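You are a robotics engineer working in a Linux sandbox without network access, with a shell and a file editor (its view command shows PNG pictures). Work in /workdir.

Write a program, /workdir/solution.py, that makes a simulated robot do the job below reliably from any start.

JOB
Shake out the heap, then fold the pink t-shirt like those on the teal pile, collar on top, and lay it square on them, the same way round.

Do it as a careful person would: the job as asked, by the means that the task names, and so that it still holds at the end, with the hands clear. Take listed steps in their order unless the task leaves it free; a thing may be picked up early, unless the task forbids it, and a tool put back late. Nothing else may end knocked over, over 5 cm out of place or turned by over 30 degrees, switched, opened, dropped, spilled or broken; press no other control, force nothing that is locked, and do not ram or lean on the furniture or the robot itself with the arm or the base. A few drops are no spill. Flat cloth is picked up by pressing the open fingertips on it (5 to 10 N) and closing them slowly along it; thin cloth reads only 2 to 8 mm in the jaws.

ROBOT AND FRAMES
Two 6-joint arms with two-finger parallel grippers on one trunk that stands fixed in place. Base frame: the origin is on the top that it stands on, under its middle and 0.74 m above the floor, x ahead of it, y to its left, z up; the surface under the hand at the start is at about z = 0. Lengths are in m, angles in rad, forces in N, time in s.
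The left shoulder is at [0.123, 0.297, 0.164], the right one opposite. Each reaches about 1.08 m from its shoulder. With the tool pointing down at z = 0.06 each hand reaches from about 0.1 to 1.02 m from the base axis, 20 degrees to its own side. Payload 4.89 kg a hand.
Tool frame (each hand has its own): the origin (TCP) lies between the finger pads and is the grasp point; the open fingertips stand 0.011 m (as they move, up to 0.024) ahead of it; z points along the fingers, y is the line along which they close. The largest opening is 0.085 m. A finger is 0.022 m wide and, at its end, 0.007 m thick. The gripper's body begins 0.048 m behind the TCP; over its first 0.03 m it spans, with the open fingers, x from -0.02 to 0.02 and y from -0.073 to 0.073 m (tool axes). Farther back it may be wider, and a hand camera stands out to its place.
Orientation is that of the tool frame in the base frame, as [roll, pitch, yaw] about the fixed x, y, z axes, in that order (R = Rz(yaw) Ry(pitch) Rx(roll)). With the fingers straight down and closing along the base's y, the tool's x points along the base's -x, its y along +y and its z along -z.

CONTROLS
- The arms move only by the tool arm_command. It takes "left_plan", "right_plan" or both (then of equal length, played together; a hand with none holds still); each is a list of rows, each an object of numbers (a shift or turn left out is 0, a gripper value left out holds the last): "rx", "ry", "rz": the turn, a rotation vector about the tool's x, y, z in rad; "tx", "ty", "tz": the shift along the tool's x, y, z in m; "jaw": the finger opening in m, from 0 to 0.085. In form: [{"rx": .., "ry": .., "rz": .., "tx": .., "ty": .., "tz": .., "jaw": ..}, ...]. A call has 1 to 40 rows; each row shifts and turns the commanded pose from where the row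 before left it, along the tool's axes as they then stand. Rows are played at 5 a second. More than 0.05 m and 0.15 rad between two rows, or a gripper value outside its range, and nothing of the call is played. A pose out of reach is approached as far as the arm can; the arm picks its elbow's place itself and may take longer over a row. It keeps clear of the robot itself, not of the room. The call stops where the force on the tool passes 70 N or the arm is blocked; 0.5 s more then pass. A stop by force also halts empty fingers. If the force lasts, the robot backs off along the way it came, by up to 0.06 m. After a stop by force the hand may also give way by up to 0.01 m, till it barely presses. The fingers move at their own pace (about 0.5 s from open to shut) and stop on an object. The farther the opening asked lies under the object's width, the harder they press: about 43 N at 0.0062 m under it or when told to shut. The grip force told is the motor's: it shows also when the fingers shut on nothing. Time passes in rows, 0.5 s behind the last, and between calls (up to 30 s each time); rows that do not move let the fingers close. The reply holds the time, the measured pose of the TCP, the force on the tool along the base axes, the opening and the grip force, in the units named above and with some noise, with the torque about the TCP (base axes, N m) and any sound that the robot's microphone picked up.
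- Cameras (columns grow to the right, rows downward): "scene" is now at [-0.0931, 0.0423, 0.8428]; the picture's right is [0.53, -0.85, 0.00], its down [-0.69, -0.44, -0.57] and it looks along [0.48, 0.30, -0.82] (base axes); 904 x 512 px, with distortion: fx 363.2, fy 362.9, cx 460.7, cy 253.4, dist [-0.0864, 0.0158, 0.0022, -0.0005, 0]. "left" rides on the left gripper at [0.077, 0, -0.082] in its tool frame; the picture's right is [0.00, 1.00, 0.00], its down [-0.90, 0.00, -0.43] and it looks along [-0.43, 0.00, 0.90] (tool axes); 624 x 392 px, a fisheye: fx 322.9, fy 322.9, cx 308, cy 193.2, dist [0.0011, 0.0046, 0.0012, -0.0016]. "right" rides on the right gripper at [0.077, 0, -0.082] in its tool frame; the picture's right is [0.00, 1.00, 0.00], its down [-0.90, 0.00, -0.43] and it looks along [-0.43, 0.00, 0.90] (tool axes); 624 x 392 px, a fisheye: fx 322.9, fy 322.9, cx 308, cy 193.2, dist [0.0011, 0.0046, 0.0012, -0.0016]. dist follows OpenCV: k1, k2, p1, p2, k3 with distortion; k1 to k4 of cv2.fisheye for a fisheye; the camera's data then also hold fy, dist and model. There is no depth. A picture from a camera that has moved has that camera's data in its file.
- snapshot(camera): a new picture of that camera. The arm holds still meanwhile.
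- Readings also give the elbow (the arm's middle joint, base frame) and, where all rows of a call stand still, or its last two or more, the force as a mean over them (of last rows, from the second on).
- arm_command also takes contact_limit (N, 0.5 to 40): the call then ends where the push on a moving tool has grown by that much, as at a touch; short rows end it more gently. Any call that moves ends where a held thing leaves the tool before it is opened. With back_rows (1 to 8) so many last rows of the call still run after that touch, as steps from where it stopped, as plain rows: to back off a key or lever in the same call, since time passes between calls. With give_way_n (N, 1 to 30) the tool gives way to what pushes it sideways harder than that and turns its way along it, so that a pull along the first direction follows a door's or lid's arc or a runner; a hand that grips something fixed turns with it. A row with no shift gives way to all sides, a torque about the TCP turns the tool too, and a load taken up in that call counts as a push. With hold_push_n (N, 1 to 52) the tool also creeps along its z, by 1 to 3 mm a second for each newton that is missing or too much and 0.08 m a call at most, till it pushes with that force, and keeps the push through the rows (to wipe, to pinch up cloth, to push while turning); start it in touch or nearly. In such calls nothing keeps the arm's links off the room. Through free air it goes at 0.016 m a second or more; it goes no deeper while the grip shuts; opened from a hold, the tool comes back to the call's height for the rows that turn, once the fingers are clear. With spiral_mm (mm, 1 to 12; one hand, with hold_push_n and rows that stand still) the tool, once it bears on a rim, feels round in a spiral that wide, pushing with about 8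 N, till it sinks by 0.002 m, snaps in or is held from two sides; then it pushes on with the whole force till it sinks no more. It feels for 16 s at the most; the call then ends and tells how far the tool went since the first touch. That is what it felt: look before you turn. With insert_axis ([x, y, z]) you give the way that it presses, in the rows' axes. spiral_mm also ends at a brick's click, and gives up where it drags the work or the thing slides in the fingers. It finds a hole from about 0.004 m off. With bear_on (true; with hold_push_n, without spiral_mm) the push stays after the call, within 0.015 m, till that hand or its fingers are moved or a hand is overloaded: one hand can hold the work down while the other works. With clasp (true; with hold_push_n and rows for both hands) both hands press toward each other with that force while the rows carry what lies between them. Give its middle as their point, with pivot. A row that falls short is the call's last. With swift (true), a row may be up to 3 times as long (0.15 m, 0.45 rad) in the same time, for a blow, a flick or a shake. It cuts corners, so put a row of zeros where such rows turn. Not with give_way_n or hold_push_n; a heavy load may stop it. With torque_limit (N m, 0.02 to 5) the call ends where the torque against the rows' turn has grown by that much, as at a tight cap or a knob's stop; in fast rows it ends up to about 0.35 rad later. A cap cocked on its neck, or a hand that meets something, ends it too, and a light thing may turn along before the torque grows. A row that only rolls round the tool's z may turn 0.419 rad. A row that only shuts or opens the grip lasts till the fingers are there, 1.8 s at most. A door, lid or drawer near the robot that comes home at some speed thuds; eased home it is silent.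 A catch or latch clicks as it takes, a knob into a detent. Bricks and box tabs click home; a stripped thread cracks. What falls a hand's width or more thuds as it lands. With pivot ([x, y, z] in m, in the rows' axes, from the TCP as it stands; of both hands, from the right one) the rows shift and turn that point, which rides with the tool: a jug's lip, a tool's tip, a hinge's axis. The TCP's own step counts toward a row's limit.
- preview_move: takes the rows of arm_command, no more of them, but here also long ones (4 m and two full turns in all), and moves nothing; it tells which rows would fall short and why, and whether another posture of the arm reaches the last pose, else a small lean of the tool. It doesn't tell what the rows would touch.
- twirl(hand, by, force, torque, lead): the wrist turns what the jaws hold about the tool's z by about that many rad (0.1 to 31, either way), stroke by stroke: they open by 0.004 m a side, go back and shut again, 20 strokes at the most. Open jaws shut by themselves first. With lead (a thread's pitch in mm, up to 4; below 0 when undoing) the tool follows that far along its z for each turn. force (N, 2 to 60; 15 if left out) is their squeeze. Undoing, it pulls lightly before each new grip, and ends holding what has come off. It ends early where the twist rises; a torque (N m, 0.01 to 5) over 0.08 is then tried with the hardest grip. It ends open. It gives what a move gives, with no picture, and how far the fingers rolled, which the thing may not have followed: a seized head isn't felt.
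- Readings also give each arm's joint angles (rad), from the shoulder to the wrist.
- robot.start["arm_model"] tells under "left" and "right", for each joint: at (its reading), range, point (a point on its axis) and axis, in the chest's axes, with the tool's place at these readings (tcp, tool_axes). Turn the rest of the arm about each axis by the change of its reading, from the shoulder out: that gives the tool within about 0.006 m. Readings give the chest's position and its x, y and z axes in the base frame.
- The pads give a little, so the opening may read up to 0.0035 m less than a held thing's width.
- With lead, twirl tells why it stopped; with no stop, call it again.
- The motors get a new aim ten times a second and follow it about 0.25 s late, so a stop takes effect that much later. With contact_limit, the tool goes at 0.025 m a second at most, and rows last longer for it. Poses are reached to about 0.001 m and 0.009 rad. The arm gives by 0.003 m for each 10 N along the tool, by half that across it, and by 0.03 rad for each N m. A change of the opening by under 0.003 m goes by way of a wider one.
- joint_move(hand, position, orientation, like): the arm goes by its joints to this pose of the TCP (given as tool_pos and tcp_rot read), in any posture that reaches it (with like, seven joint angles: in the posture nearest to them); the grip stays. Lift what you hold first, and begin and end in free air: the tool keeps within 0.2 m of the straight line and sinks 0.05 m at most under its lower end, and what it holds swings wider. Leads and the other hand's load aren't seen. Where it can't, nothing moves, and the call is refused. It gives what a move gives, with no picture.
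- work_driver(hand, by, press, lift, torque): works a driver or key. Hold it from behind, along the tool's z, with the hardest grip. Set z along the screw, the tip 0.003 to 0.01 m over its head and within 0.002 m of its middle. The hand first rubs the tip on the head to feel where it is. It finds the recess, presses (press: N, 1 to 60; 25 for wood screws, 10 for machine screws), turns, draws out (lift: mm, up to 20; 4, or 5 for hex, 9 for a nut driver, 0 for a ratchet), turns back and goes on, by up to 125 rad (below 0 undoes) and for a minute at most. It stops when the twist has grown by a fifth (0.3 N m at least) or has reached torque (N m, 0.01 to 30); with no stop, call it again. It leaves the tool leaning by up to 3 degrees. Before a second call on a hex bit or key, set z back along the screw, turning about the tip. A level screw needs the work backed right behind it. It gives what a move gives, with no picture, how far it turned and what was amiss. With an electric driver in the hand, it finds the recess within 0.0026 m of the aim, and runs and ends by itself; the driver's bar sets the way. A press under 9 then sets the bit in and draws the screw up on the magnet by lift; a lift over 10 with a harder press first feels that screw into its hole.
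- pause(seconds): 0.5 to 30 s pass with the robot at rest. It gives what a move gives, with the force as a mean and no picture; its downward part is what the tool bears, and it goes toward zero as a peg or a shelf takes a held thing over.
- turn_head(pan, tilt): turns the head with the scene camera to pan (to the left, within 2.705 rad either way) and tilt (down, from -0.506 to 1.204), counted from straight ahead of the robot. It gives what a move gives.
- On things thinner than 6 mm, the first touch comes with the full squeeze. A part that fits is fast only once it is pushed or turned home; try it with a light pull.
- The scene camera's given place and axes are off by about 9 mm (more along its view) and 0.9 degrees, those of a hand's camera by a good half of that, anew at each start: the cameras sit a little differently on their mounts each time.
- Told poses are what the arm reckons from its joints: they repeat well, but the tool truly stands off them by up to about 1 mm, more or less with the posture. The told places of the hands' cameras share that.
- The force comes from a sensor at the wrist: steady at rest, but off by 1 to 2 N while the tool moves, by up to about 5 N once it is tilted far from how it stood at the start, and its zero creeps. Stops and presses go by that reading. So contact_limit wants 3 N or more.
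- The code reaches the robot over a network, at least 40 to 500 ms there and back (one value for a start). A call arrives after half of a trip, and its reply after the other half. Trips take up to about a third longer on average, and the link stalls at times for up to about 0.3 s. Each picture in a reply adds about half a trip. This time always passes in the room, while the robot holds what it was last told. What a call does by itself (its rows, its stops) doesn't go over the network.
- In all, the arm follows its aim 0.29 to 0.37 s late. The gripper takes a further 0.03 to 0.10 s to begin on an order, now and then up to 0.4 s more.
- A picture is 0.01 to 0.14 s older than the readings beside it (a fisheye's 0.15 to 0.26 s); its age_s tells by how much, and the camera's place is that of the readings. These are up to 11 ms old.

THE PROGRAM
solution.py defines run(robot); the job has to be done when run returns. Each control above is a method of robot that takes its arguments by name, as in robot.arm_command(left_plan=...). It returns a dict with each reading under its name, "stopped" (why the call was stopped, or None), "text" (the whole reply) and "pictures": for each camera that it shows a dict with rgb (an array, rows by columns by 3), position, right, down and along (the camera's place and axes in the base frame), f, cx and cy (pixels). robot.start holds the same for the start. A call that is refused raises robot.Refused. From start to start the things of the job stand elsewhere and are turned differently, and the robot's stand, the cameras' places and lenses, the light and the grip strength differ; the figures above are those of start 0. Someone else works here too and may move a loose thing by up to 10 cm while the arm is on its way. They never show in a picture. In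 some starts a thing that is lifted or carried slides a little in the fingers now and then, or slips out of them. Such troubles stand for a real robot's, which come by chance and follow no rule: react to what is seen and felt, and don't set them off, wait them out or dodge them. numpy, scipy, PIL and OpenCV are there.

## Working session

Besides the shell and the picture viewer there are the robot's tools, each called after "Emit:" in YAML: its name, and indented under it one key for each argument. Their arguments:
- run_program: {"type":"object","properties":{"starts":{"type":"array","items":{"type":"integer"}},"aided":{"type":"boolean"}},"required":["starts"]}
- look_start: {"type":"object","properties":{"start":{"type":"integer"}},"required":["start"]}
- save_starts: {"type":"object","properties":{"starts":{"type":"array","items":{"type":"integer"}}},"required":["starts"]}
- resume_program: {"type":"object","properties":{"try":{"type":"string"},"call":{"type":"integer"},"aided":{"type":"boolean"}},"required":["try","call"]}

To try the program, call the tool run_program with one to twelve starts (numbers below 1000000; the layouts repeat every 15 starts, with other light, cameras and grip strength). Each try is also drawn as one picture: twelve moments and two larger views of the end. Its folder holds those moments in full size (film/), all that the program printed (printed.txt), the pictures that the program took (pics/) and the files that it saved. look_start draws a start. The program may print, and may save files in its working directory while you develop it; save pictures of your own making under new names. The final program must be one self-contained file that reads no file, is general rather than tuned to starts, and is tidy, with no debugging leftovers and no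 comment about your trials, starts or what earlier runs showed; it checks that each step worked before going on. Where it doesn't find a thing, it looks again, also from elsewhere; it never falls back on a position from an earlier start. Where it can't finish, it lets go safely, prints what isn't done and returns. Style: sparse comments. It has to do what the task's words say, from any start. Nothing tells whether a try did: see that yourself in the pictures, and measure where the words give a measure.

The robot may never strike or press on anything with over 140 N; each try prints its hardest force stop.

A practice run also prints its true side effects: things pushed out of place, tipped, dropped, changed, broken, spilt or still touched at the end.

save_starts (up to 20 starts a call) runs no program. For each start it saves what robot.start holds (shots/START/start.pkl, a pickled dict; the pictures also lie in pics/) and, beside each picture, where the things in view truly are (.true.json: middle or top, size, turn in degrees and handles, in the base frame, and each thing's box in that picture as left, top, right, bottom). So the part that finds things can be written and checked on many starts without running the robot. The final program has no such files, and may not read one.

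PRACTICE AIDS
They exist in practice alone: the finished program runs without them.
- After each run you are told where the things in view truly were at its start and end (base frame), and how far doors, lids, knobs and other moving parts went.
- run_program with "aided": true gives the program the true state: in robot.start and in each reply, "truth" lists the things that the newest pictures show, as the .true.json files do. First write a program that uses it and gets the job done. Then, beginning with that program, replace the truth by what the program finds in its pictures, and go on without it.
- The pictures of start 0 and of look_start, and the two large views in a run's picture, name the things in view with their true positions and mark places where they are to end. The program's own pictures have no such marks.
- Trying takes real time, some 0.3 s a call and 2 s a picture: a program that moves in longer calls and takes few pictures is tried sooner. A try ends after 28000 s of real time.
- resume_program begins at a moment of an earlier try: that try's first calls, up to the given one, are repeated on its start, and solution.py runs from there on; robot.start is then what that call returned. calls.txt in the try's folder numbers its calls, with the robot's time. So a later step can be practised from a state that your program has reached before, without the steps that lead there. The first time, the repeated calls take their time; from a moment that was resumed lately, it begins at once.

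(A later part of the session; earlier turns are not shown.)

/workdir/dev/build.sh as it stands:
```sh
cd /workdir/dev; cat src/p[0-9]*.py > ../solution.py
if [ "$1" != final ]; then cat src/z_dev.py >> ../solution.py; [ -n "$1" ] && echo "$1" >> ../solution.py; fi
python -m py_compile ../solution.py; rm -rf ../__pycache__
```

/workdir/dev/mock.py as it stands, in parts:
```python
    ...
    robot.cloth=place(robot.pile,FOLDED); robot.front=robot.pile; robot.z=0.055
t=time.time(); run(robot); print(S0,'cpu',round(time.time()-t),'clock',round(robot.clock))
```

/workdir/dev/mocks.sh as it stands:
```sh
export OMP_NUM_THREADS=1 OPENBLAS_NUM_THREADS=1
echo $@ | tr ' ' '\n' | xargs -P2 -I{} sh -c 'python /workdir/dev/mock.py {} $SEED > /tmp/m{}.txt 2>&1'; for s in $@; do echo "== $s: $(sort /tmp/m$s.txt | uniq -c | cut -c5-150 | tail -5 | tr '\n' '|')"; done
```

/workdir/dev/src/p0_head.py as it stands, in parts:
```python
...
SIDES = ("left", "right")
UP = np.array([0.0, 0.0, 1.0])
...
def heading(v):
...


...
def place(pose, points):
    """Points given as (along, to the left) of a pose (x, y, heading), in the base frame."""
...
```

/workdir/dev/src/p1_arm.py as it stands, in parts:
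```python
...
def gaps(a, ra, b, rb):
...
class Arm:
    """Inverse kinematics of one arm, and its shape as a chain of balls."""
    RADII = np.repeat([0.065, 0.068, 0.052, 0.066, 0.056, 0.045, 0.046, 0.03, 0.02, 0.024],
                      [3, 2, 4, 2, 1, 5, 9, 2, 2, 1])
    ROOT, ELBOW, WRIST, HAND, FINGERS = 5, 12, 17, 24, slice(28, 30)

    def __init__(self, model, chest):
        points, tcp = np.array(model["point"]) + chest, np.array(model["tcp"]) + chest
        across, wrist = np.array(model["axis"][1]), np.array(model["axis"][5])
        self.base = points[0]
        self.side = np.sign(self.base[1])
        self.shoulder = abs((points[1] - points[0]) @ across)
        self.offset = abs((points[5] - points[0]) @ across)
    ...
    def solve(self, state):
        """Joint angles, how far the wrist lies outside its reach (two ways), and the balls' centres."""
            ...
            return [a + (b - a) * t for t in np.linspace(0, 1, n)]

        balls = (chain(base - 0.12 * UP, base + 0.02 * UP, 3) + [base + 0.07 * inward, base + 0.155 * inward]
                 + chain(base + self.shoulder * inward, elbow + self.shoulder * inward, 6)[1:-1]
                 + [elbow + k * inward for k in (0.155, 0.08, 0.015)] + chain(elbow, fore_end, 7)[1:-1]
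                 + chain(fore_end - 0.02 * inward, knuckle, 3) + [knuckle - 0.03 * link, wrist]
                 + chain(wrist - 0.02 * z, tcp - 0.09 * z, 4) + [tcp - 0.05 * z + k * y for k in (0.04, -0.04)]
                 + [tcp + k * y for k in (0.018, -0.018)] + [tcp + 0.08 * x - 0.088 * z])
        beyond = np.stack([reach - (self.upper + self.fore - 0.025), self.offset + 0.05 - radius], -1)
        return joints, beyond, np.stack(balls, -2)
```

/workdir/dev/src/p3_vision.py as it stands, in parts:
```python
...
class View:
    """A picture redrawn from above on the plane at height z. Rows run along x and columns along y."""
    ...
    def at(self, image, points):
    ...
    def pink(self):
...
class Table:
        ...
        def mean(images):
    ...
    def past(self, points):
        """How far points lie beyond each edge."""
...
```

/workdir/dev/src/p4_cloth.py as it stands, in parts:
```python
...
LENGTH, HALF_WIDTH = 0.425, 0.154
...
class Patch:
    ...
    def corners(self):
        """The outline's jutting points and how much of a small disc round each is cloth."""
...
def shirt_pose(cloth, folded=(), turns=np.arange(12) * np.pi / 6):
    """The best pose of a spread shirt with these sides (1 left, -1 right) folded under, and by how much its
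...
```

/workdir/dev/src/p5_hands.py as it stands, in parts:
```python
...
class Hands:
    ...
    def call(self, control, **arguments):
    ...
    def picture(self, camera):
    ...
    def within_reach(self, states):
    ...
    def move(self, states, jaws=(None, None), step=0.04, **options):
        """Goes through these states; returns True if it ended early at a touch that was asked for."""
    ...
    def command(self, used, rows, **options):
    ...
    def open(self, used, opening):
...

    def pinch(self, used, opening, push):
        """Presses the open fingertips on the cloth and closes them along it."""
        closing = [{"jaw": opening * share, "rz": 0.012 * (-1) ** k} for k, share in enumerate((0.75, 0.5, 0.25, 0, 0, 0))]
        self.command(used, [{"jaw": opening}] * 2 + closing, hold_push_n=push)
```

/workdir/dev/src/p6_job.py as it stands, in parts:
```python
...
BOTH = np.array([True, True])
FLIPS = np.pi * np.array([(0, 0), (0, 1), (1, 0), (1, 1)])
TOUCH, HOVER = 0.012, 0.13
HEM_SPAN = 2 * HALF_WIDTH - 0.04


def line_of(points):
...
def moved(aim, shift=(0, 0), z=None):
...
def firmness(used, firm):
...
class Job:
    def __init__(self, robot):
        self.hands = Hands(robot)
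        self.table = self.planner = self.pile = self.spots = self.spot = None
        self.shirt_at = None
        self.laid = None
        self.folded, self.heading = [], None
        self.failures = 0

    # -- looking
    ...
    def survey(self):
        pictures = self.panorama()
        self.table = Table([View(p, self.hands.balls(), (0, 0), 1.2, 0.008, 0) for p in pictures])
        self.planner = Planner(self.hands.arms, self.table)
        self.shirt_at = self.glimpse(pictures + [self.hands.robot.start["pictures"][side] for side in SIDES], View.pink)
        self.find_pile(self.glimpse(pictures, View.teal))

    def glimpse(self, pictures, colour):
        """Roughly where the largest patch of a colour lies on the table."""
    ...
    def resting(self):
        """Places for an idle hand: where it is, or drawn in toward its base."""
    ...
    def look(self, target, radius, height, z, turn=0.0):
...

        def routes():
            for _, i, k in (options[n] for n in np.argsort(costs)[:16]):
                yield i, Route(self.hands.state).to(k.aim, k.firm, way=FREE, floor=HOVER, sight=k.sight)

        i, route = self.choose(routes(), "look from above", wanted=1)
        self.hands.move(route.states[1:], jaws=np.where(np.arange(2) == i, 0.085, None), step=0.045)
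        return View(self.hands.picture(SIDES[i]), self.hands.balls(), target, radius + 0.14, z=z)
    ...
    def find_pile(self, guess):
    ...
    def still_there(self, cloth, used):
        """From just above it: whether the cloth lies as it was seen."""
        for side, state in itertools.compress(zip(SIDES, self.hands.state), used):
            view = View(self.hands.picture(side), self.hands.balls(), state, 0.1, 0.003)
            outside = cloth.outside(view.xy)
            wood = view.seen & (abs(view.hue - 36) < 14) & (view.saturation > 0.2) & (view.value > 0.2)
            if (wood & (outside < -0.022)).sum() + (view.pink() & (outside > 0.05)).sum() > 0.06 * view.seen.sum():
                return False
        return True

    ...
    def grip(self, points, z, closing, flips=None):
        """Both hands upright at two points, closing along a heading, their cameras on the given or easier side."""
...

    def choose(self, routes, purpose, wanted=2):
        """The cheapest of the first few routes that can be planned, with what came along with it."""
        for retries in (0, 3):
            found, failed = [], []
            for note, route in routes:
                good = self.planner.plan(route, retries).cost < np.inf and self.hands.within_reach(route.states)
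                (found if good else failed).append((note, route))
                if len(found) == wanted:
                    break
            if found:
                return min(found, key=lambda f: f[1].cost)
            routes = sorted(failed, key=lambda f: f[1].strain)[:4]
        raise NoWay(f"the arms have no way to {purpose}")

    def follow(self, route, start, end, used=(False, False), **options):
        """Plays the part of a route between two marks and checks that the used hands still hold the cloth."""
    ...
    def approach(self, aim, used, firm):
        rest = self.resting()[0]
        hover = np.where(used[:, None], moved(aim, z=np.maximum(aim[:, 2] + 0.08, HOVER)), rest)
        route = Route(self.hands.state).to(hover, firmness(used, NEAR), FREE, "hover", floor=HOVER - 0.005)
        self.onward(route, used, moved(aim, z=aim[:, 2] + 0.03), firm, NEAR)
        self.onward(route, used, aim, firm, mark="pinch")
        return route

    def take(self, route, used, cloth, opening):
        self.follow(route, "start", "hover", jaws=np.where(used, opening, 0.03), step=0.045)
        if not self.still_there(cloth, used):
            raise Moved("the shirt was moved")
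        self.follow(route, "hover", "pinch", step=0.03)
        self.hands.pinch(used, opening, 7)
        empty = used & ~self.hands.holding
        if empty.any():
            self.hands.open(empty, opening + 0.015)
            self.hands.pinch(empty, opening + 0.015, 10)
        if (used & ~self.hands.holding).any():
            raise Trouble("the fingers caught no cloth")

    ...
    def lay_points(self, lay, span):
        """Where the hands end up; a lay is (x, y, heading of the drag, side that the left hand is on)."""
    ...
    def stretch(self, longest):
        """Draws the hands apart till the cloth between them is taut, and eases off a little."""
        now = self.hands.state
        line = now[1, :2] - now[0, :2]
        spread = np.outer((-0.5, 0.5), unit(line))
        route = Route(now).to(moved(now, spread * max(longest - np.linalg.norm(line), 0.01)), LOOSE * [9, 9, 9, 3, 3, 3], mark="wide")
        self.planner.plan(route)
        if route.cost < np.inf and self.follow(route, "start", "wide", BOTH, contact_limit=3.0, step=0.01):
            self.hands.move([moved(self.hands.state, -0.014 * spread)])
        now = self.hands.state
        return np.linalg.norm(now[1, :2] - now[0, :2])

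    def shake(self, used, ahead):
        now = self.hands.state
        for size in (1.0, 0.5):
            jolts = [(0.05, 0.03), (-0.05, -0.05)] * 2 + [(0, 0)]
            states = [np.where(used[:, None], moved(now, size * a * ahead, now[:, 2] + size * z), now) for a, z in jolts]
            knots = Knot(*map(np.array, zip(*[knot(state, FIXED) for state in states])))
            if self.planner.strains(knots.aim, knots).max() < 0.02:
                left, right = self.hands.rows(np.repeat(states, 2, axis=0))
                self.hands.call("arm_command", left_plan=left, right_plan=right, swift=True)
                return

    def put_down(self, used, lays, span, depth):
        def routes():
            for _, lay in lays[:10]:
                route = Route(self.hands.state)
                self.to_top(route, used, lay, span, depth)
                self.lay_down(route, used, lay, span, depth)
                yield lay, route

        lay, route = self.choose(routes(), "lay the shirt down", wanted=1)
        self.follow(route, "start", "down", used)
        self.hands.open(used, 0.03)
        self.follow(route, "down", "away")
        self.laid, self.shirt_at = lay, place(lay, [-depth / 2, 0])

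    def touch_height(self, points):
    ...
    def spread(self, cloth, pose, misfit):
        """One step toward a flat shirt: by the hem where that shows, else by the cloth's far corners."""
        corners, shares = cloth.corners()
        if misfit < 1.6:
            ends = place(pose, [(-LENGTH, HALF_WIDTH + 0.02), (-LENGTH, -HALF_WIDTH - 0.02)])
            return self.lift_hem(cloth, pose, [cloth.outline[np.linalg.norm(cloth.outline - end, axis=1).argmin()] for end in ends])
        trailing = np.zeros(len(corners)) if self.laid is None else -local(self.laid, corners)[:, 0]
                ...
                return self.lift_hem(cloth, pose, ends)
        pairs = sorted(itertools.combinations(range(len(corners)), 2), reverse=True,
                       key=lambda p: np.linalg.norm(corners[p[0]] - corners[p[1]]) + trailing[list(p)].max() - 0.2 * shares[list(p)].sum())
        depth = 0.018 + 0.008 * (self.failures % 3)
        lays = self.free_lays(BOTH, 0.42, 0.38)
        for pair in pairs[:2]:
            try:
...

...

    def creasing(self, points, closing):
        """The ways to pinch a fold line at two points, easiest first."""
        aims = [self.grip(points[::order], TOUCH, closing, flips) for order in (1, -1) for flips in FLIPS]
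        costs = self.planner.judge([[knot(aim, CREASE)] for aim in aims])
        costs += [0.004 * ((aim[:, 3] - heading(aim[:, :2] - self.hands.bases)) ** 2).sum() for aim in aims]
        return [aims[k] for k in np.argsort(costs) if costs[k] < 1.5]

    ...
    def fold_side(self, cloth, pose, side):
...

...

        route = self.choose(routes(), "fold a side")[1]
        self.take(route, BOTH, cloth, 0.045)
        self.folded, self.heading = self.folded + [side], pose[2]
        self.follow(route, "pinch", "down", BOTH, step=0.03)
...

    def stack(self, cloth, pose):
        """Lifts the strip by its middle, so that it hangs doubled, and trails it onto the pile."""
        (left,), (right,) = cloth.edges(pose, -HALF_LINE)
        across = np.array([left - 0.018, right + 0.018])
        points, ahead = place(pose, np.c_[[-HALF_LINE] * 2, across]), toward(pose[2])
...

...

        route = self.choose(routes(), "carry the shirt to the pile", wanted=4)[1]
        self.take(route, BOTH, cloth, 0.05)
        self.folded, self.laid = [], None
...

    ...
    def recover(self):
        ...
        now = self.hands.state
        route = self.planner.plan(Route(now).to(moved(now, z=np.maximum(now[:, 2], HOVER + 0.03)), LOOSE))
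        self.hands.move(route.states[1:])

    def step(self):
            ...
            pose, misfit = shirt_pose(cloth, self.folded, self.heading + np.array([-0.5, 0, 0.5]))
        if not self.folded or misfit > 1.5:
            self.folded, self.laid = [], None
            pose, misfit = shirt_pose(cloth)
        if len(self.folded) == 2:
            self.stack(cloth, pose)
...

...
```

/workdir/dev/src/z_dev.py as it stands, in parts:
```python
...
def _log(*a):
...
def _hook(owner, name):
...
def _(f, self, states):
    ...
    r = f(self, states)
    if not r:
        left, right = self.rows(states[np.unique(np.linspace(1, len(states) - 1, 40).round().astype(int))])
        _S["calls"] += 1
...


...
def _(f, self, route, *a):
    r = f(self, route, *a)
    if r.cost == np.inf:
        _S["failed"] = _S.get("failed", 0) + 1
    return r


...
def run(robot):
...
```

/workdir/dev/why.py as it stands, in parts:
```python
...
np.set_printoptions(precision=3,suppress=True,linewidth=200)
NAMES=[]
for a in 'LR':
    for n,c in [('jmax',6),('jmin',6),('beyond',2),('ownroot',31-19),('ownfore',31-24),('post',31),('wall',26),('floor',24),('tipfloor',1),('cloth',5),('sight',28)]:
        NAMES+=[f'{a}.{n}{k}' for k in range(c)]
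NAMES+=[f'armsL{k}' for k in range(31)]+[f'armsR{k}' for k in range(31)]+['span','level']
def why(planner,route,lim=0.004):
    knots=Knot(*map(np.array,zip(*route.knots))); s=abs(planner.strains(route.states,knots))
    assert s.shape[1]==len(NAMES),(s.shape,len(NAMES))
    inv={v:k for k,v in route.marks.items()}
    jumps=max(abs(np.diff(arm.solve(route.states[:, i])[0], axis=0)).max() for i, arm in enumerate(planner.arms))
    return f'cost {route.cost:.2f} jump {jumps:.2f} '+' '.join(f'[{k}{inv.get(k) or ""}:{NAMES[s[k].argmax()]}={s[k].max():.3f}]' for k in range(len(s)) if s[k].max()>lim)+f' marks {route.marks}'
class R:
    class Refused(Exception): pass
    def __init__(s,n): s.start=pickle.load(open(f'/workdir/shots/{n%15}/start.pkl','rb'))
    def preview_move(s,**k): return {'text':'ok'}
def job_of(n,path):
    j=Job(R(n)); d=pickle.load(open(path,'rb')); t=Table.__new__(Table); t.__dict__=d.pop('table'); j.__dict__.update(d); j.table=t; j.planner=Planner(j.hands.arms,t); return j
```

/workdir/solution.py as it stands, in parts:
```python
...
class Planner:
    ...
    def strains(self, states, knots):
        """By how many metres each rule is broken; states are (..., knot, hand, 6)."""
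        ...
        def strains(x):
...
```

```bash
cd /workdir/dev; cp -r src src_016; cat > src/p2_plan.py <<'E'
# ---------------------------------------------------------------- planning

# The camera post as balls (x, y, z, radius).
POST = np.array([[0, 0, 0.04, 0.055], [0.02, 0, 0.1, 0.035], [-0.07, 0, 0.1, 0.04], [-0.16, 0, 0.84, 0.11]]
                + [[-0.16 * t, 0, 0.1 + 0.7 * t, 0.028] for t in np.linspace(0, 1, 12)])

# How firmly each number of a hand's state is held to its aim.
FREE = np.array([0.3, 0.3, 0.5, 0.02, 0.05, 0.05])
LOOSE = np.array([2, 2, 2, 0.1, 0.1, 0.1])
CARRY = np.array([1, 1, 10, 0.1, 0.1, 0.1])
TRACK = np.array([100, 100, 100, 0.2, 0.15, 0.15])
NEAR = np.array([100, 100, 100, 0.5, 0.2, 0.3])
CORNER = np.array([100, 100, 100, 0.3, 0.3, 30])
CREASE = np.array([100, 100, 100, 1.5, 0.3, 30])
FIXED = np.full(6, 100.0)

Knot = namedtuple("Knot", "aim firm span floor hang sight")


def knot(aim, firm, span=0.0, floor=-1.0, hang=0.0, sight=(0, 0, 0, 0)):
    """An aim for both hands. They stay span apart and above floor, cloth of length hang dangles from them,
    and sight is (x, y, left, right): the radius round a point that each arm is to leave in view from above."""
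    return Knot(np.array(aim, float), firm + np.zeros((2, 6)), span, floor + np.zeros(2), hang + np.zeros(2),
                np.array(sight, float))


def stacked(knots):
    return Knot(*map(np.array, zip(*knots)))


class Route:
    """A chain of knots. After planning, states holds what the hands are to do at each of them.
    Without a firmness, the first knot is where the hands are now."""

    def __init__(self, start, firm=None, **limits):
        self.given = firm is None
        self.knots = [knot(start, FIXED if self.given else firm, **limits)]
        self.states, self.cost, self.strain = None, np.inf, np.inf
        self.marks = {"start": 0}

    def to(self, aim, firm, way=None, mark=None, **limits):
        last, aim = self.knots[-1].aim, np.array(aim, float)
        change = aim - last
        count = int(max(np.linalg.norm(change[:, :3], axis=1).max() / 0.085, abs(change[:, 3:]).max() / 0.4)) + 1
        self.knots += [knot(last + change * k / count, firm if way is None else way, **limits) for k in range(1, count)]
        self.knots.append(knot(aim, firm, **limits))
        self.marks[mark] = len(self.knots) - 1
        return self

    def after(self, lead):
        """Puts a planned route that ends where this one starts in front of it."""
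        steps = len(lead.states) - 1
        self.marks = {mark: k + steps for mark, k in self.marks.items()} | {"start": 0, "hover": steps}
        self.states, self.cost = np.concatenate([lead.states[:-1], self.states]), self.cost + lead.cost

    @property
    def end(self):
        return self.knots[-1].aim.copy()


class Planner:
    """Bends routes, as far as their firmness allows, till the arms clear each other and the room."""
    SMOOTH = np.array([1, 1, 1, 0.15, 0.3, 0.3])
    WEIGHT, ALLOWED, COMFORT = 30, 0.008, 0.04

    def __init__(self, arms, table):
        self.arms, self.table = arms, table
        self.random = np.random.default_rng(0)

    def rules(self, states, knots):
        """By how many metres each rule is broken: first those where room to spare is welcome, then the others.
        States are (..., knot, hand, 6)."""
        r, limb, wide, exact, bodies = Arm.RADII, np.arange(len(Arm.RADII)) < Arm.WRIST, [], [], []
        for i, arm in enumerate(self.arms):
            joints, beyond, balls = arm.solve(states[..., i, :])
            bodies.append(balls)
            height, tip = balls[..., 2], states[..., i, :3]
            overhang = 0.04 + 0.3 * np.maximum(height - r - 0.2, 0) + 3 * np.maximum(height - r - 0.5, 0)
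            overhang[..., :Arm.ELBOW] = 1
            room = np.where(self.table.walls, -0.03 - 0.025 * limb[:, None], overhang[..., None])
            cloth = tip[..., None, :] - UP * (knots.hang[:, i, None] * np.linspace(0.1, 1, 5))[..., None]
            cloth_room = np.where(knots.hang[:, i, None] > 0, 0.02, -1) + np.zeros(5)
            sight = knots.sight[:, 2 + i, None]
            aside = np.linalg.norm(balls[..., :2] - knots.sight[:, None, :2], axis=-1) - r
            wide += [0.2 * np.maximum(joints - arm.limits[:, 1], arm.limits[:, 0] - joints), beyond,
                     0.03 - gaps(balls[..., Arm.KNUCKLE:, :], r[Arm.KNUCKLE:], balls[..., :9, :], r[:9]).min(-1),
                     0.015 - gaps(balls, r, POST[:, :3], POST[:, 3]).min(-1)[..., Arm.ROOT:],
                     (self.table.past(balls) + r[:, None] - room).max(-1)[..., Arm.ROOT:]]
            exact += [0.01 - gaps(balls[..., Arm.HAND:, :], r[Arm.HAND:], balls[..., 12:18, :], r[12:18]).min(-1),
                      np.delete(r + 0.025 - height, Arm.FINGERS, -1)[..., Arm.ROOT:],
                      (knots.floor[:, i] - tip[..., 2])[..., None],
                      -gaps(cloth, cloth_room, balls[..., :9, :], r[:9]).min(-1),
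                      0.1 * (sight > 0) * (sight * (1.1 - height / 0.7) - aside)[..., 3:]]
        between = 0.02 - gaps(bodies[0], r, bodies[1], r)
        upper = 0.015 * (np.arange(Arm.WRIST) < Arm.ELBOW)
        wide += [between[..., limb, :].max(-1) + upper, between[..., limb].max(-2) + upper]
        exact.append(between[..., Arm.WRIST:, Arm.WRIST:].max(-1))
        apart = states[..., 0, :3] - states[..., 1, :3]
        off_span = np.stack([np.linalg.norm(apart, axis=-1) - knots.span, apart[..., 2]], -1)
        exact = [np.maximum(np.concatenate(exact, -1), 0), (knots.span > 0)[:, None] * off_span]
        return np.concatenate(wide, -1), np.concatenate(exact, -1)

    def strain(self, states, knots=None):
        """The worst broken rule at each state."""
        wide, exact = self.rules(states, knots or stacked([knot(state, FIXED) for state in states]))
        return np.maximum(wide.max(-1), abs(exact).max(-1))

    def relax(self, knots, chained, rounds, start=None):
        """Damped Gauss-Newton on all knots; unless chained, each is solved by itself."""
        knots = stacked(knots)
        count, aim, firm = len(knots.aim), knots.aim.reshape(-1, 12), knots.firm.reshape(-1, 12) ** 2
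        smooth = np.tile(self.SMOOTH, 2) ** 2 * chained
        links = np.diff(np.eye(count if chained else 1), axis=0)
        links = links.T @ links
        probes = np.vstack([np.zeros(12), 1e-4 * np.eye(12)])[:, None]

        def residuals(x):
            wide, exact = self.rules(x.reshape(x.shape[:-1] + (2, 6)), knots)
            wide = self.WEIGHT * np.maximum(wide, 0) + np.maximum(wide + self.COMFORT, 0)
            return np.concatenate([wide, self.WEIGHT * exact], -1)

        def costs(x):
            each = (residuals(x) ** 2).sum(-1) + (firm * (x - aim) ** 2).sum(-1)
            each[..., 1:] += (smooth * np.diff(x, axis=-2) ** 2).sum(-1)
            return each

        x = aim.copy() if start is None else start.reshape(-1, 12)
        shares = np.array([1, 0.5, 0.2, 0.06, 0])[:, None, None]
        for _ in range(rounds):
            values = residuals(x + probes)
            slopes = np.moveaxis((values[1:] - values[0]) / 1e-4, 0, 1)
            blocks = slopes @ slopes.transpose(0, 2, 1) + (firm + 0.01)[:, None] * np.eye(12)
            pull = (slopes @ values[0][..., None])[..., 0] + firm * (x - aim)
            if chained:
                matrix = linalg.block_diag(*blocks) + np.kron(links, np.diag(smooth))
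                step = np.linalg.solve(matrix, (pull + links @ x * smooth).ravel()).reshape(-1, 12)
            else:
                step = np.linalg.solve(blocks, pull[..., None])[..., 0]
            size = abs(step * np.tile([3, 3, 3, 1, 1, 1], 2)).max(None if chained else 1, keepdims=True)
            tries = x - shares * step / np.maximum(size / 0.5, 1)
            each = costs(tries)
            best = np.full(count, each.sum(1).argmin()) if chained else each.argmin(0)
            x, cost = tries[best, np.arange(count)], each[best, np.arange(count)]
            if each[-1].sum() - cost.sum() < 1e-3 * cost.sum():
                break
        return x.reshape(-1, 2, 6), cost

    def judge(self, groups):
        """A quick cost for each group of separate knots."""
        knots = [k for group in groups for k in group]
        cost = np.concatenate([self.relax(knots[k:k + 200], False, 10)[1] for k in range(0, len(knots), 200)])
        return np.add.reduceat(cost, np.cumsum([0] + [len(group) for group in groups[:-1]]))

    def plan(self, route, retries=0):
        """Whether the route can be gone. Each retry begins from the best of many postures at the most strained knot."""
        start, index = None, np.arange(len(route.knots))
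        for left in range(retries, -1, -1):
            states, cost = self.relax(route.knots, True, 40, start)
            strain = self.strain(states, stacked(route.knots))
            if len(states) > 1:
                strain[1:] = np.maximum(strain[1:], self.strain((states[1:] + states[:-1]) / 2) - 0.006)
                joints = [arm.solve(states[:, i])[0] for i, arm in enumerate(self.arms)]
                strain[1:] += abs(np.diff(joints, axis=1)).max((0, 2)) > 1.2
            strain[:2] -= strain[0] * route.given
            route.states, route.cost, route.strain = states, cost[int(route.given):].sum(), strain.max()
            if route.strain < self.ALLOWED or not left:
                return route.strain < self.ALLOWED
            worst = strain.argmax()
            scatter = self.random.normal(0, [0, 0, 0, 0.35, 0.35, 0.35], (40, 2, 6))
            tries, costs = self.relax([route.knots[worst]] * 40, False, 15, route.knots[worst].aim + scatter)
            window = np.exp(-((index - worst) / 5) ** 2) * (index >= route.given)
            start = states + window[:, None, None] * (tries[costs.argmin()] - states[worst])


E
python - <<'E'
import re
def sub(f,a,b,n=1):
    s=open(f).read(); assert s.count(a)>=1,(f,a); assert n!=1 or s.count(a)==1,(f,a,s.count(a)); open(f,'w').write(s.replace(a,b))
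sub('src/p1_arm.py','ROOT, ELBOW, WRIST, HAND, FINGERS = 5, 12, 17, 24, slice(28, 30)','ROOT, ELBOW, WRIST, KNUCKLE, HAND, FINGERS = 5, 12, 17, 19, 24, slice(28, 30)')
sub('src/p1_arm.py','self.offset + 0.05 - radius','self.offset + 0.07 - radius')
sub('src/p5_hands.py','''    def pinch(self, used, opening, push):
        """Presses the open fingertips on the cloth and closes them along it."""
        closing = [{"jaw": opening * share, "rz": 0.012 * (-1) ** k} for k, share in enumerate((0.75, 0.5, 0.25, 0, 0, 0))]
        self.command(used, [{"jaw": opening}] * 2 + closing, hold_push_n=push)''','''    def pinch(self, used, opening):
        """Presses the open fingertips on the cloth and closes them slowly along it."""
        jaws = np.r_[np.linspace(opening, 0, 9)[1:], 0, 0]
        closing = [{"jaw": float(jaw), "rz": 0.012 * (-1) ** k} for k, jaw in enumerate(jaws)]
        self.command(used, [{"jaw": opening}] * 3 + closing, hold_push_n=10)''')
J='src/p6_job.py'
sub(J,'''        def routes():
            for _, i, k in (options[n] for n in np.argsort(costs)[:16]):
                yield i, Route(self.hands.state).to(k.aim, k.firm, way=FREE, floor=HOVER, sight=k.sight)

        i, route = self.choose(routes(), "look from above", wanted=1)
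''','''        best = (options[n] for n in np.argsort(costs)[:16])
        routes = ((i, Route(k.aim, k.firm, floor=0.2, sight=k.sight)) for _, i, k in best)
        i, route = self.choose(routes, "look from above", wanted=1)
''')
sub(J,'''        for side, state in itertools.compress(zip(SIDES, self.hands.state), used):
            view = View(self.hands.picture(side), self.hands.balls(), state, 0.1, 0.003)
            outside = cloth.outside(view.xy)
            wood = view.seen & (abs(view.hue - 36) < 14) & (view.saturation > 0.2) & (view.value > 0.2)
            if (wood & (outside < -0.022)).sum() + (view.pink() & (outside > 0.05)).sum() > 0.06 * view.seen.sum():
''','''        inside = ndimage.binary_erosion(cloth.plain & cloth.mask, iterations=int(0.022 / cloth.view.step))
        for side, state in itertools.compress(zip(SIDES, self.hands.state), used):
            view = View(self.hands.picture(side), self.hands.balls(), state, 0.1, 0.003)
            wood = view.seen & (abs(view.hue - 36) < 14) & (view.saturation > 0.2) & (view.value > 0.2)
            gone, come = wood & (cloth.view.at(inside, view.xy) > 0.5), view.pink() & (cloth.outside(view.xy) > 0.05)
            if gone.sum() + come.sum() > 0.06 * view.seen.sum():
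''')
sub(J,'''    def choose(self, routes, purpose, wanted=2):''','''    def transit(self, goal):
        """A route for the empty hands to a goal: straight, or else by way of their resting places."""
        now, rests = self.hands.state, self.resting()[2:4]
        detours = [[]] + [[rest] for rest in rests]
        detours += [[np.where(idle, rest, now), np.where(idle, rest, goal)] for rest in rests for idle in np.eye(2)[..., None]]
        for detour in detours:
            route = Route(now)
            for via in detour:
                route.to(via, FREE, floor=HOVER)
            if self.planner.plan(route.to(goal, FIXED, FREE, floor=HOVER - 0.01)):
                yield route

    def complete(self, route):
        """Adds the way to a planned route's start; False if the arms can't go all of it."""
        if route.given:
            return self.hands.within_reach(route.states)
        for lead in itertools.islice(self.transit(route.states[0]), 2):
            if self.hands.within_reach(np.concatenate([lead.states[:-1], route.states])):
                route.after(lead)
                return True
        return False

    def choose(self, routes, purpose, wanted=2):''')
sub(J,'good = self.planner.plan(route, retries).cost < np.inf and self.hands.within_reach(route.states)','good = self.planner.plan(route, retries) and self.complete(route)')
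sub(J,'''route = Route(self.hands.state).to(hover, firmness(used, NEAR), FREE, "hover", floor=HOVER - 0.005)''','''route = Route(hover, firmness(used, NEAR), floor=np.where(used, 0, 0.2))''')
sub(J,'''    def take(self, route, used, cloth, opening):
        self.follow(route, "start", "hover", jaws=np.where(used, opening, 0.03), step=0.045)
''','''    def take(self, route, used, cloth, opening, least=0.001):
        """Goes to the route's pinch and gets at least so much cloth into each used hand."""
        self.follow(route, "start", "hover", jaws=np.where(used, opening, 0.03), step=0.045)
''')
sub(J,'''        self.hands.pinch(used, opening, 7)
        empty = used & ~self.hands.holding
        if empty.any():
            self.hands.open(empty, opening + 0.015)
            self.hands.pinch(empty, opening + 0.015, 10)
''','''        self.hands.pinch(used, opening)
        for wider in (0.008, 0.016):
            poor = used & (self.hands.openings < least)
            if poor.any():
                self.hands.open(poor, opening + wider)
                self.hands.pinch(poor, opening + wider)
''')
sub(J,'''        self.planner.plan(route)
        if route.cost < np.inf and self.follow(''','''        if self.planner.plan(route) and self.follow(''')
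sub(J,'''            knots = Knot(*map(np.array, zip(*[knot(state, FIXED) for state in states])))
            if self.planner.strains(knots.aim, knots).max() < 0.02:''','''            if self.planner.strain(np.array(states)).max() < 0.015:''')
sub(J,'self.take(route, BOTH, cloth, 0.045)','self.take(route, BOTH, cloth, 0.045, least=0.0028)')
sub(J,'self.take(route, BOTH, cloth, 0.05)','self.take(route, BOTH, cloth, 0.05, least=0.004)')
sub(J,'''        route = self.planner.plan(Route(now).to(moved(now, z=np.maximum(now[:, 2], HOVER + 0.03)), LOOSE))
        self.hands.move(route.states[1:])''','''        raised = moved(now, z=np.maximum(now[:, 2], HOVER + 0.03))
        route = Route(now).to(raised, LOOSE)
        self.hands.move(route.states[1:] if self.planner.plan(route) else [raised], contact_limit=15)''')
sub(J,'''        self.find_pile(self.glimpse(pictures, View.teal))
''','''        self.find_pile(self.glimpse(pictures, View.teal))
        self.hands.call("turn_head", pan=float(heading(place(self.table.pose, self.table.extent.mean(1)) - POST[3, :2])), tilt=1.0)
''')
sub(J,'''        self.laid, self.shirt_at = lay, place(lay, [-depth / 2, 0])''','''        self.laid, self.shirt_at = lay, place(lay, [-depth / 2, 0])
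        self.released = self.lay_points(lay, span)''')
sub(J,'''        pairs = sorted(itertools.combinations(range(len(corners)), 2), reverse=True,
                       key=lambda p: np.linalg.norm(corners[p[0]] - corners[p[1]]) + trailing[list(p)].max() - 0.2 * shares[list(p)].sum())
        depth = 0.018 + 0.008 * (self.failures % 3)
''','''        just_held = np.linalg.norm(corners[:, None] - self.released, axis=-1).min(1) < 0.07
        luck = self.planner.random.uniform(0, 0.04 * min(self.lifts, 4), len(corners))
        self.lifts += 1

        def promise(pair):
            a, b = corners[pair]
            return np.linalg.norm(a - b) + trailing[pair].max() + (luck - 0.2 * shares)[pair].sum() - just_held[pair].all()

        pairs = sorted(map(list, itertools.combinations(range(len(corners)), 2)), key=promise, reverse=True)
        depth = 0.018 + 0.008 * (self.failures % 3)
''')
sub(J,'''        self.laid = None
        self.folded, self.heading = [], None
        self.failures = 0
''','''        self.laid, self.released = None, np.full((2, 2), np.inf)
        self.folded, self.heading = [], None
        self.failures = self.lifts = 0
''')
sub(J,'''        if not self.folded or misfit > 1.5:
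            self.folded, self.laid = [], None
            pose, misfit = shirt_pose(cloth)
''','''        if not self.folded or misfit > 1.5:
            self.folded = []
            pose, misfit = shirt_pose(cloth)
''')
sub(J,'self.folded, self.heading = self.folded + [side], pose[2]','self.folded, self.heading, self.laid = self.folded + [side], pose[2], None')
sub(J,'across = np.array([left - 0.018, right + 0.018])','across = np.array([left - INSET, right + INSET])')
sub(J,'HEM_SPAN = 2 * HALF_WIDTH - 0.04\n','HEM_SPAN = 2 * HALF_WIDTH - 0.04\nINSET = 0.04\n')
sub(J,'''    def creasing(self, points, closing):
        """The ways to pinch a fold line at two points, easiest first."""
        aims = [self.grip(points[::order], TOUCH, closing, flips) for order in (1, -1) for flips in FLIPS]
        costs = self.planner.judge([[knot(aim, CREASE)] for aim in aims])
''','''    def creasing(self, points, closing):
        """The ways to pinch a fold line at two points, easiest first."""
        aims = [self.grip(points[::order], TOUCH, closing, flips) for order in (1, -1) for flips in FLIPS]
        costs = self.planner.judge([[knot(aim, CREASE)] for aim in aims])
''')
Z='src/z_dev.py'
sub(Z,'    if r.cost == np.inf:\n','    if not r:\n')
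E
grep -n "laid" src/p6_job.py | head -20
```

```text
31:        self.laid, self.released = None, np.full((2, 2), np.inf)
358:        self.laid, self.shirt_at = lay, place(lay, [-depth / 2, 0])
425:        trailing = np.zeros(len(corners)) if self.laid is None else -local(self.laid, corners)[:, 0]
427:            if off < (0.018 if self.laid is not None and np.cos(pose[2] - self.laid[2]) > 0.6 else 0.011):
483:        self.folded, self.heading, self.laid = self.folded + [side], pose[2], None
508:        self.folded, self.laid = [], None
```

```bash
cd /workdir; cat shots/8/pics/000_scene.true.json | tr -d ' \n' | cut -c1-1500; echo; cat shots/8/pics/000_left.true.json | tr -d ' \n' | cut -c1-1500; echo; ls runs/016_start8 | tr '\n' ' '; cd dev; python - <<'E'
def sub(f,a,b,n=1):
    s=open(f).read(); assert s.count(a)==1,(f,a,s.count(a)); open(f,'w').write(s.replace(a,b))
J='src/p6_job.py'
sub(J,'self.folded, self.heading, self.laid = self.folded + [side], pose[2], None','self.folded, self.heading = self.folded + [side], pose[2]')
sub(J,'        self.folded, self.laid = [], None\n','        self.folded = []\n')
sub(J,'''        self.follow(route, "hover", "pinch", step=0.03)
''','''        self.follow(route, "hover", "pinch", step=0.03)
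        self.laid = None
''')
E
sh mocks.sh 0 1 2 3 4 5 7 8 10 11 12 14
```

```text
{"time_s":0.0,"things":[{"name":"pinkt-shirt","centre":[0.309,0.282,0.032],"corners":[[0.206,0.297,0.011],[0.345,0.162,0.012],[0.416,0.249,0.006],[0.249,0.387,0.004]],"top_z":0.108,"own_corners":[[0.223,0.278,0.002],[0.302,0.287,0.001],[0.344,0.178,0.001],[0.262,0.363,0.001]],"lies_open":0.21,"neck":[0.394,0.243,0.002],"box":[516,253,610,344]},{"name":"stickpinleaflet","centre":[0.524,0.765,0.353],"size":[0.42,0.193,0.265],"yaw":-90.0,"tilt":0,"foot_top_z":[0.22,0.485],"box":[393,-25,556,119]},{"name":"charmdisplayleaflet","centre":[0.524,0.765,0.053],"size":[0.42,0.193,0.265],"yaw":-90.0,"tilt":0,"foot_top_z":[-0.08,0.185],"box":[401,76,507,158]}]}

{"time_s":0.0,"things":[{"name":"pinkt-shirt","centre":[0.309,0.282,0.032],"corners":[[0.206,0.297,0.011],[0.345,0.162,0.012],[0.416,0.249,0.006],[0.249,0.387,0.004]],"top_z":0.108,"own_corners":[[0.223,0.278,0.002],[0.302,0.287,0.001],[0.344,0.178,0.001],[0.262,0.363,0.001]],"lies_open":0.21,"neck":[0.394,0.243,0.002],"box":[49,-85,233,116]},{"name":"stickpinleaflet","centre":[0.524,0.765,0.353],"size":[0.42,0.193,0.265],"yaw":-90.0,"tilt":0,"foot_top_z":[0.22,0.485],"box":[372,165,677,539]},{"name":"charmdisplayleaflet","centre":[0.524,0.765,0.053],"size":[0.42,0.193,0.265],"yaw":-90.0,"tilt":0,"foot_top_z":[-0.08,0.185],"box":[392,90,584,118]}]}

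calls.txt film film.png job019.pkl job037.pkl job054.pkl job067.pkl job082.pkl log.txt look013.pkl look016.pkl look019.pkl look022.pkl look040.pkl look057.pkl look070.pkl look085.pkl look100.pkl pics printed.txt short073.pkl short087.pkl solution.py v01.png v02.png v03.png v04.png v05.png v06.png v07.png == 0:   1 0 cpu 14 clock 127|  1 The shirt lies folded on the pile.|
== 1:   1 1 cpu 13 clock 129|  1 The shirt lies folded on the pile.|
== 2:   1 2 cpu 12 clock 127|  1 The shirt lies folded on the pile.|
== 3:   1 3 cpu 14 clock 138|  1 The shirt lies folded on the pile.|
== 4:   1 4 cpu 14 clock 132|  1 The shirt lies folded on the pile.|
== 5:   1 5 cpu 102 clock 131|  1 Not done: the shirt doesn't lie neatly folded on the pile| 10 Trying again: the arms have no way to carry the shirt to the pile|
== 7:   1 7 cpu 132 clock 133|  1 Not done: the shirt doesn't lie neatly folded on the pile| 10 Trying again: the arms have no way to carry the shirt to the pile|
== 8:   1 8 cpu 19 clock 131|  1 The shirt lies folded on the pile.|
== 10:   1 10 cpu 22 clock 136|  1 The shirt lies folded on the pile.|
== 11:   1 11 cpu 35 clock 131|  1 The shirt lies folded on the pile.|  1 Trying again: the arms have no way to carry the shirt to the pile|
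== 12:   1 12 cpu 160 clock 140|  1 Not done: the shirt doesn't lie neatly folded on the pile| 10 Trying again: the arms have no way to carry the shirt to the pile|
== 14:   1 14 cpu 27 clock 142|  1 The shirt lies folded on the pile.|
```

```bash
cd /workdir/dev; python - <<'E'
s=open('why.py').read()
a=s.index('NAMES=[]'); b=s.index('class R:')
s=s[:a]+'''NAMES=[]
for a in 'LR':
    for n,c,o in [('joint',6,0),('beyond',2,0),('ownroot',12,19),('post',26,5),('wall',26,5)]: NAMES+=[f'{a}.{n}{k+o}' for k in range(c)]
NAMES+=[f'armsL{k}' for k in range(17)]+[f'armsR{k}' for k in range(17)]
for a in 'LR':
    for n,c,o in [('ownfore',7,24),('floor',24,5),('tipfloor',1,0),('cloth',5,0),('sight',28,3)]: NAMES+=[f'{a}.{n}{k+o}' for k in range(c)]
NAMES+=[f'handsL{k+17}' for k in range(14)]+['span','level']
def why(planner,route,lim=0.004):
    st=route.states[-len(route.knots):]
    w,e=planner.rules(st,stacked(route.knots)); s=np.concatenate([w,abs(e)],-1)
    assert s.shape[1]==len(NAMES),(s.shape,len(NAMES))
    w,e=planner.rules((st[1:]+st[:-1])/2,stacked([knot(x,FIXED) for x in st[1:]])); m=np.concatenate([w,abs(e)],-1)
    jumps=max(abs(np.diff(arm.solve(st[:, i])[0], axis=0)).max() for i, arm in enumerate(planner.arms))
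    return (f'cost {route.cost:.2f} strain {route.strain:.3f} jump {jumps:.2f} '+' '.join(f'[{k}:{NAMES[s[k].argmax()]}={s[k].max():.3f}]' for k in range(len(s)) if s[k].max()>lim)
      +' '.join(f'[{k}.5:{NAMES[m[k].argmax()]}={m[k].max():.3f}]' for k in range(len(m)) if m[k].max()>lim+0.008)+f' n {len(st)} {route.marks}')
'''+s[b:]
open('why.py','w').write(s)
s=open('mock.py').read()
s=s.replace("t=time.time(); run(robot)","""if os.environ.get('WHY'):
    src=open('/workdir/dev/why.py').read(); exec(src[src.index('NAMES=[]'):src.index('class R:')])
    @_hook(Planner,'plan')
    def _(f,self,route,*a):
        r=f(self,route,*a)
        if not r and len(route.knots)>1: _log('WHY',str(a),why(self,route))
        return r
STEPS=int(os.environ.get('STEPS',7))
t=time.time(); run(robot)""")
open('mock.py','w').write(s)
E
WHY=1 STEPS=5 sh mocks.sh 5 7 12 11; for s in 5 7 12; do echo == $s; grep -A14 "> stack" /tmp/mock$s/log.txt | grep -E "WHY|stack" | head -9 | cut -c12-330; done
```

```text
== 5:   1 5 cpu 23 clock 107|  1 Not done: the shirt doesn't lie neatly folded on the pile|  1 Trying again: the arms have no way to carry the shirt to the pile|
== 7:   1 7 cpu 34 clock 109|  1 Not done: the shirt doesn't lie neatly folded on the pile|  1 Trying again: the arms have no way to carry the shirt to the pile|
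== 12:   1 12 cpu 35 clock 116|  1 Not done: the shirt doesn't lie neatly folded on the pile|  1 Trying again: the arms have no way to carry the shirt to the pile|
== 11:   1 11 cpu 24 clock 104|  1 Not done: the shirt doesn't lie neatly folded on the pile|  1 Trying again: the arms have no way to carry the shirt to the pile|
== 5
]   > stack Patch(area 0.0750 at [0.331, -0.018] cut 0.000) [0.551, -0.011, 0.035]
]     WHY (0,) cost 0.39 strain 0.019 jump 0.39 [17.5:L.post20=0.025] n 22 {'start': 0, None: 19, 'pinch': 3, 'top': 13, 'down': 18, 'away': 21}
]     WHY (0,) cost 2.46 strain 1.053 jump 5.78 [17:handsL25=0.021] [18:R.ownroot20=0.007] [19:handsL24=0.004][16.5:L.post30=0.026] [17.5:L.post20=0.059] n 22 {'start': 0, None: 19, 'pinch': 3, 'top': 13, 'down': 18, 'away': 21}
]     WHY (0,) cost 4.24 strain 1.053 jump 5.79 [3:handsL30=0.006] [18:R.ownroot20=0.018] [19:handsL30=0.028][17.5:L.post19=0.059] [18.5:handsL30=0.023] [19.5:handsL30=0.013] n 22 {'start': 0, None: 19, 'pinch': 3, 'top': 13, 'down': 18, 'away': 21}
]     WHY (0,) cost 7.48 strain 1.057 jump 5.92 [0:handsL30=0.012] [1:handsL30=0.027] [2:handsL30=0.029] [3:handsL30=0.028] [4:handsL30=0.027] [5:handsL30=0.018] [7:handsL30=0.014] [13:handsL30=0.012] [14:handsL30=0.010] [16:handsL30=0.012] [17:handsL30=0.007] [18:handsL30=0.035] [19:handsL30=0.014] [20:handsL30=0.017
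]     WHY (0,) cost 125.32 strain 1.092 jump 5.91 [0:handsL30=0.041] [1:handsL30=0.041] [2:handsL22=0.056] [3:handsL22=0.056] [4:handsL30=0.041] [5:handsL22=0.045] [6:handsL22=0.048] [7:handsL30=0.042] [8:handsL30=0.044] [9:handsL18=0.047] [10:handsL18=0.070] [12:handsL30=0.042] [19:handsL30=0.007] [20:handsL30=0.004]
]     WHY (3,) cost 0.35 strain 0.017 jump 0.37 [17.5:L.post20=0.023] n 22 {'start': 0, None: 19, 'pinch': 3, 'top': 13, 'down': 18, 'away': 21}
]     WHY (3,) cost 0.98 strain 1.068 jump 5.56 [3:handsL30=0.007][4.5:handsL30=0.024] [14.5:handsL30=0.033] [17.5:L.post21=0.074] n 22 {'start': 0, None: 19, 'pinch': 3, 'top': 13, 'down': 18, 'away': 21}
]     WHY (3,) cost 0.85 strain 1.025 jump 5.71 [19:L.post20=0.005][15.5:R.joint5=0.031] n 22 {'start': 0, None: 19, 'pinch': 3, 'top': 13, 'down': 18, 'away': 21}
== 7
]   > stack Patch(area 0.0749 at [0.462, -0.311] cut 0.000) [0.31, -0.469, 3.943]
]     WHY (0,) cost 0.46 strain 0.031 jump 0.75 [10.5:R.wall11=0.037] n 22 {'start': 0, None: 19, 'pinch': 3, 'top': 13, 'down': 18, 'away': 21}
]     WHY (0,) cost 0.46 strain 0.050 jump 0.85 [10.5:R.wall11=0.056] n 22 {'start': 0, None: 19, 'pinch': 3, 'top': 13, 'down': 18, 'away': 21}
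]     WHY (0,) cost 2.95 strain 1.039 jump 5.92 [2:handsL30=0.009] [3:handsL30=0.014] [7:handsL30=0.005] [17:handsL30=0.029] [18:handsL30=0.030] [21:handsL30=0.004][0.5:L.joint5=0.037] [7.5:L.joint5=0.034] [8.5:L.joint5=0.029] [9.5:L.joint5=0.037] [10.5:R.wall11=0.041] [11.5:L.joint5=0.036] [13.5:L.joint5=0.037] [16.5
]     WHY (0,) cost 2.75 strain 1.026 jump 5.91 [13:handsL25=0.006] [14:handsL25=0.011] [15:L.wall17=0.014] [16:R.wall11=0.004] [17:handsL25=0.007][1.5:handsL20=0.032] [3.5:handsL20=0.026] [6.5:R.wall11=0.046] [9.5:R.wall11=0.068] [14.5:L.joint5=0.032] [15.5:handsL19=0.014] [16.5:handsL19=0.086] [17.5:handsL20=0.109] 
]     WHY (0,) cost 4.12 strain 1.070 jump 5.92 [0:handsL30=0.012] [1:handsL30=0.013] [2:handsL30=0.011] [3:handsL30=0.009] [4:handsL30=0.015] [6:R.wall11=0.005] [7:handsL30=0.005] [9:L.beyond0=0.008] [10:handsL30=0.011] [11:handsL30=0.022] [12:handsL20=0.005] [15:handsL30=0.008] [16:handsL30=0.007][0.5:handsL30=0.013
]     WHY (0,) cost 16.70 strain 1.097 jump 5.92 [2:L.beyond0=0.017] [3:L.beyond0=0.015] [13:handsL25=0.015] [14:handsL25=0.018] [16:handsL24=0.033] [17:handsL27=0.007] [18:handsL28=0.042] [19:handsL20=0.018] [20:handsL25=0.006][1.5:handsL20=0.091] [2.5:L.beyond0=0.016] [3.5:handsL20=0.096] [5.5:L.joint5=0.035] [6.5:R
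]     WHY (0,) cost 1.82 strain 1.031 jump 5.93 [2:handsL30=0.004] [3:handsL30=0.008] [13:handsL30=0.010][5.5:handsL30=0.056] [7.5:handsL30=0.025] [10.5:R.wall11=0.020] [11.5:handsL30=0.014] [13.5:L.joint5=0.037] [14.5:L.joint5=0.029] n 22 {'start': 0, None: 19, 'pinch': 3, 'top': 13, 'down': 18, 'away': 21}
]     WHY (0,) cost 5.42 strain 1.098 jump 1.93 [1:handsL30=0.004] [3:handsL30=0.012] [6:handsL27=0.010] [12:handsL27=0.005] [13:handsL27=0.012] [14:handsL27=0.014] [15:handsL27=0.017] [16:handsL26=0.009] [20:armsL16=0.004][0.5:R.wall11=0.014] [2.5:handsL20=0.038] [4.5:R.wall11=0.022] [6.5:R.wall11=0.071] [9.5:R.wall1
== 12
]   > stack Patch(area 0.0748 at [0.445, -0.299] cut 0.000) [0.6, -0.143, 0.788]
]     WHY (0,) cost 7.10 strain 1.041 jump 5.97 [12:handsL27=0.005] [22:handsL28=0.041] [23:handsL26=0.020][10.5:handsL25=0.013] [13.5:R.joint5=0.014] [14.5:R.joint5=0.035] [15.5:R.joint5=0.037] [18.5:L.joint5=0.033] [20.5:L.joint5=0.035] [21.5:L.joint5=0.025] [22.5:handsL26=0.036] [23.5:handsL26=0.014] n 26 {'start':
]     WHY (0,) cost 0.89 strain 1.031 jump 5.92 [14:handsL25=0.005] [15:handsL25=0.007] [16:handsL25=0.007] [24:handsL19=0.006][21.5:L.joint5=0.037] [24.5:handsL20=0.013] n 26 {'start': 0, None: 23, 'pinch': 3, 'top': 17, 'down': 22, 'away': 25}
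]     WHY (0,) cost 6.15 strain 1.057 jump 5.90 [1:handsL30=0.021] [10:handsL30=0.005] [14:handsL27=0.008] [15:handsL27=0.009] [17:handsL30=0.006] [18:handsL30=0.008] [19:handsL30=0.011] [20:handsL30=0.006] [22:handsL30=0.036] [23:handsL30=0.034] [24:handsL17=0.011] [25:handsL17=0.018][0.5:handsL30=0.013] [1.5:L.joint
]     WHY (0,) cost 7.93 strain 1.043 jump 5.92 [0:handsL30=0.013] [1:handsL30=0.012] [2:handsL30=0.011] [3:handsL30=0.011] [4:handsL30=0.036] [5:handsL30=0.038] [6:handsL30=0.031] [7:handsL20=0.005] [8:handsL20=0.012] [9:span=0.007] [11:handsL20=0.005] [12:handsL30=0.016] [13:handsL30=0.015] [23:handsL30=0.010][0.5:h
]     WHY (0,) cost 11.70 strain 1.070 jump 5.91 [0:handsL25=0.008] [6:handsL20=0.010] [7:handsL18=0.056] [8:handsL20=0.012] [9:span=0.004] [20:handsL22=0.005][1.5:handsL20=0.025] [3.5:handsL20=0.018] [5.5:handsL20=0.043] [6.5:handsL20=0.076] [7.5:handsL18=0.076] [8.5:handsL20=0.076] [13.5:handsL25=0.015] n 27 {'start
]     WHY (0,) cost 2.74 strain 1.082 jump 5.92 [2:handsL30=0.005] [3:handsL30=0.009] [12:handsL30=0.013] [13:span=0.004] [21:handsL20=0.008] [22:handsL30=0.008] [23:handsL30=0.005] [24:handsL30=0.012][5.5:L.joint5=0.037] [6.5:handsL30=0.021] [11.5:handsL30=0.017] [12.5:R.joint5=0.037] [13.5:handsL25=0.068] [21.5:hand
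]     WHY (0,) cost 21.70 strain 1.099 jump 5.91 [2:L.beyond0=0.014] [3:L.beyond0=0.013] [5:R.joint5=0.004] [7:handsL18=0.079] [8:handsL24=0.021] [9:R.joint5=0.004][1.5:handsL20=0.086] [2.5:L.beyond0=0.014] [3.5:handsL20=0.107] [4.5:L.joint5=0.036] [6.5:handsL20=0.044] [7.5:handsL20=0.080] [8.5:handsL19=0.105] [9.5:R.
]     WHY (0,) cost 25.75 strain 1.083 jump 5.86 [0:handsL30=0.005] [1:handsL30=0.009] [2:handsL30=0.021] [3:handsL30=0.016] [4:handsL30=0.030] [5:handsL30=0.030] [6:handsL18=0.057] [7:handsL18=0.060] [8:span=0.006] [14:handsL30=0.007] [15:handsL27=0.007] [23:handsL30=0.023] [24:handsL30=0.005][1.5:handsL30=0.015] [2.
```

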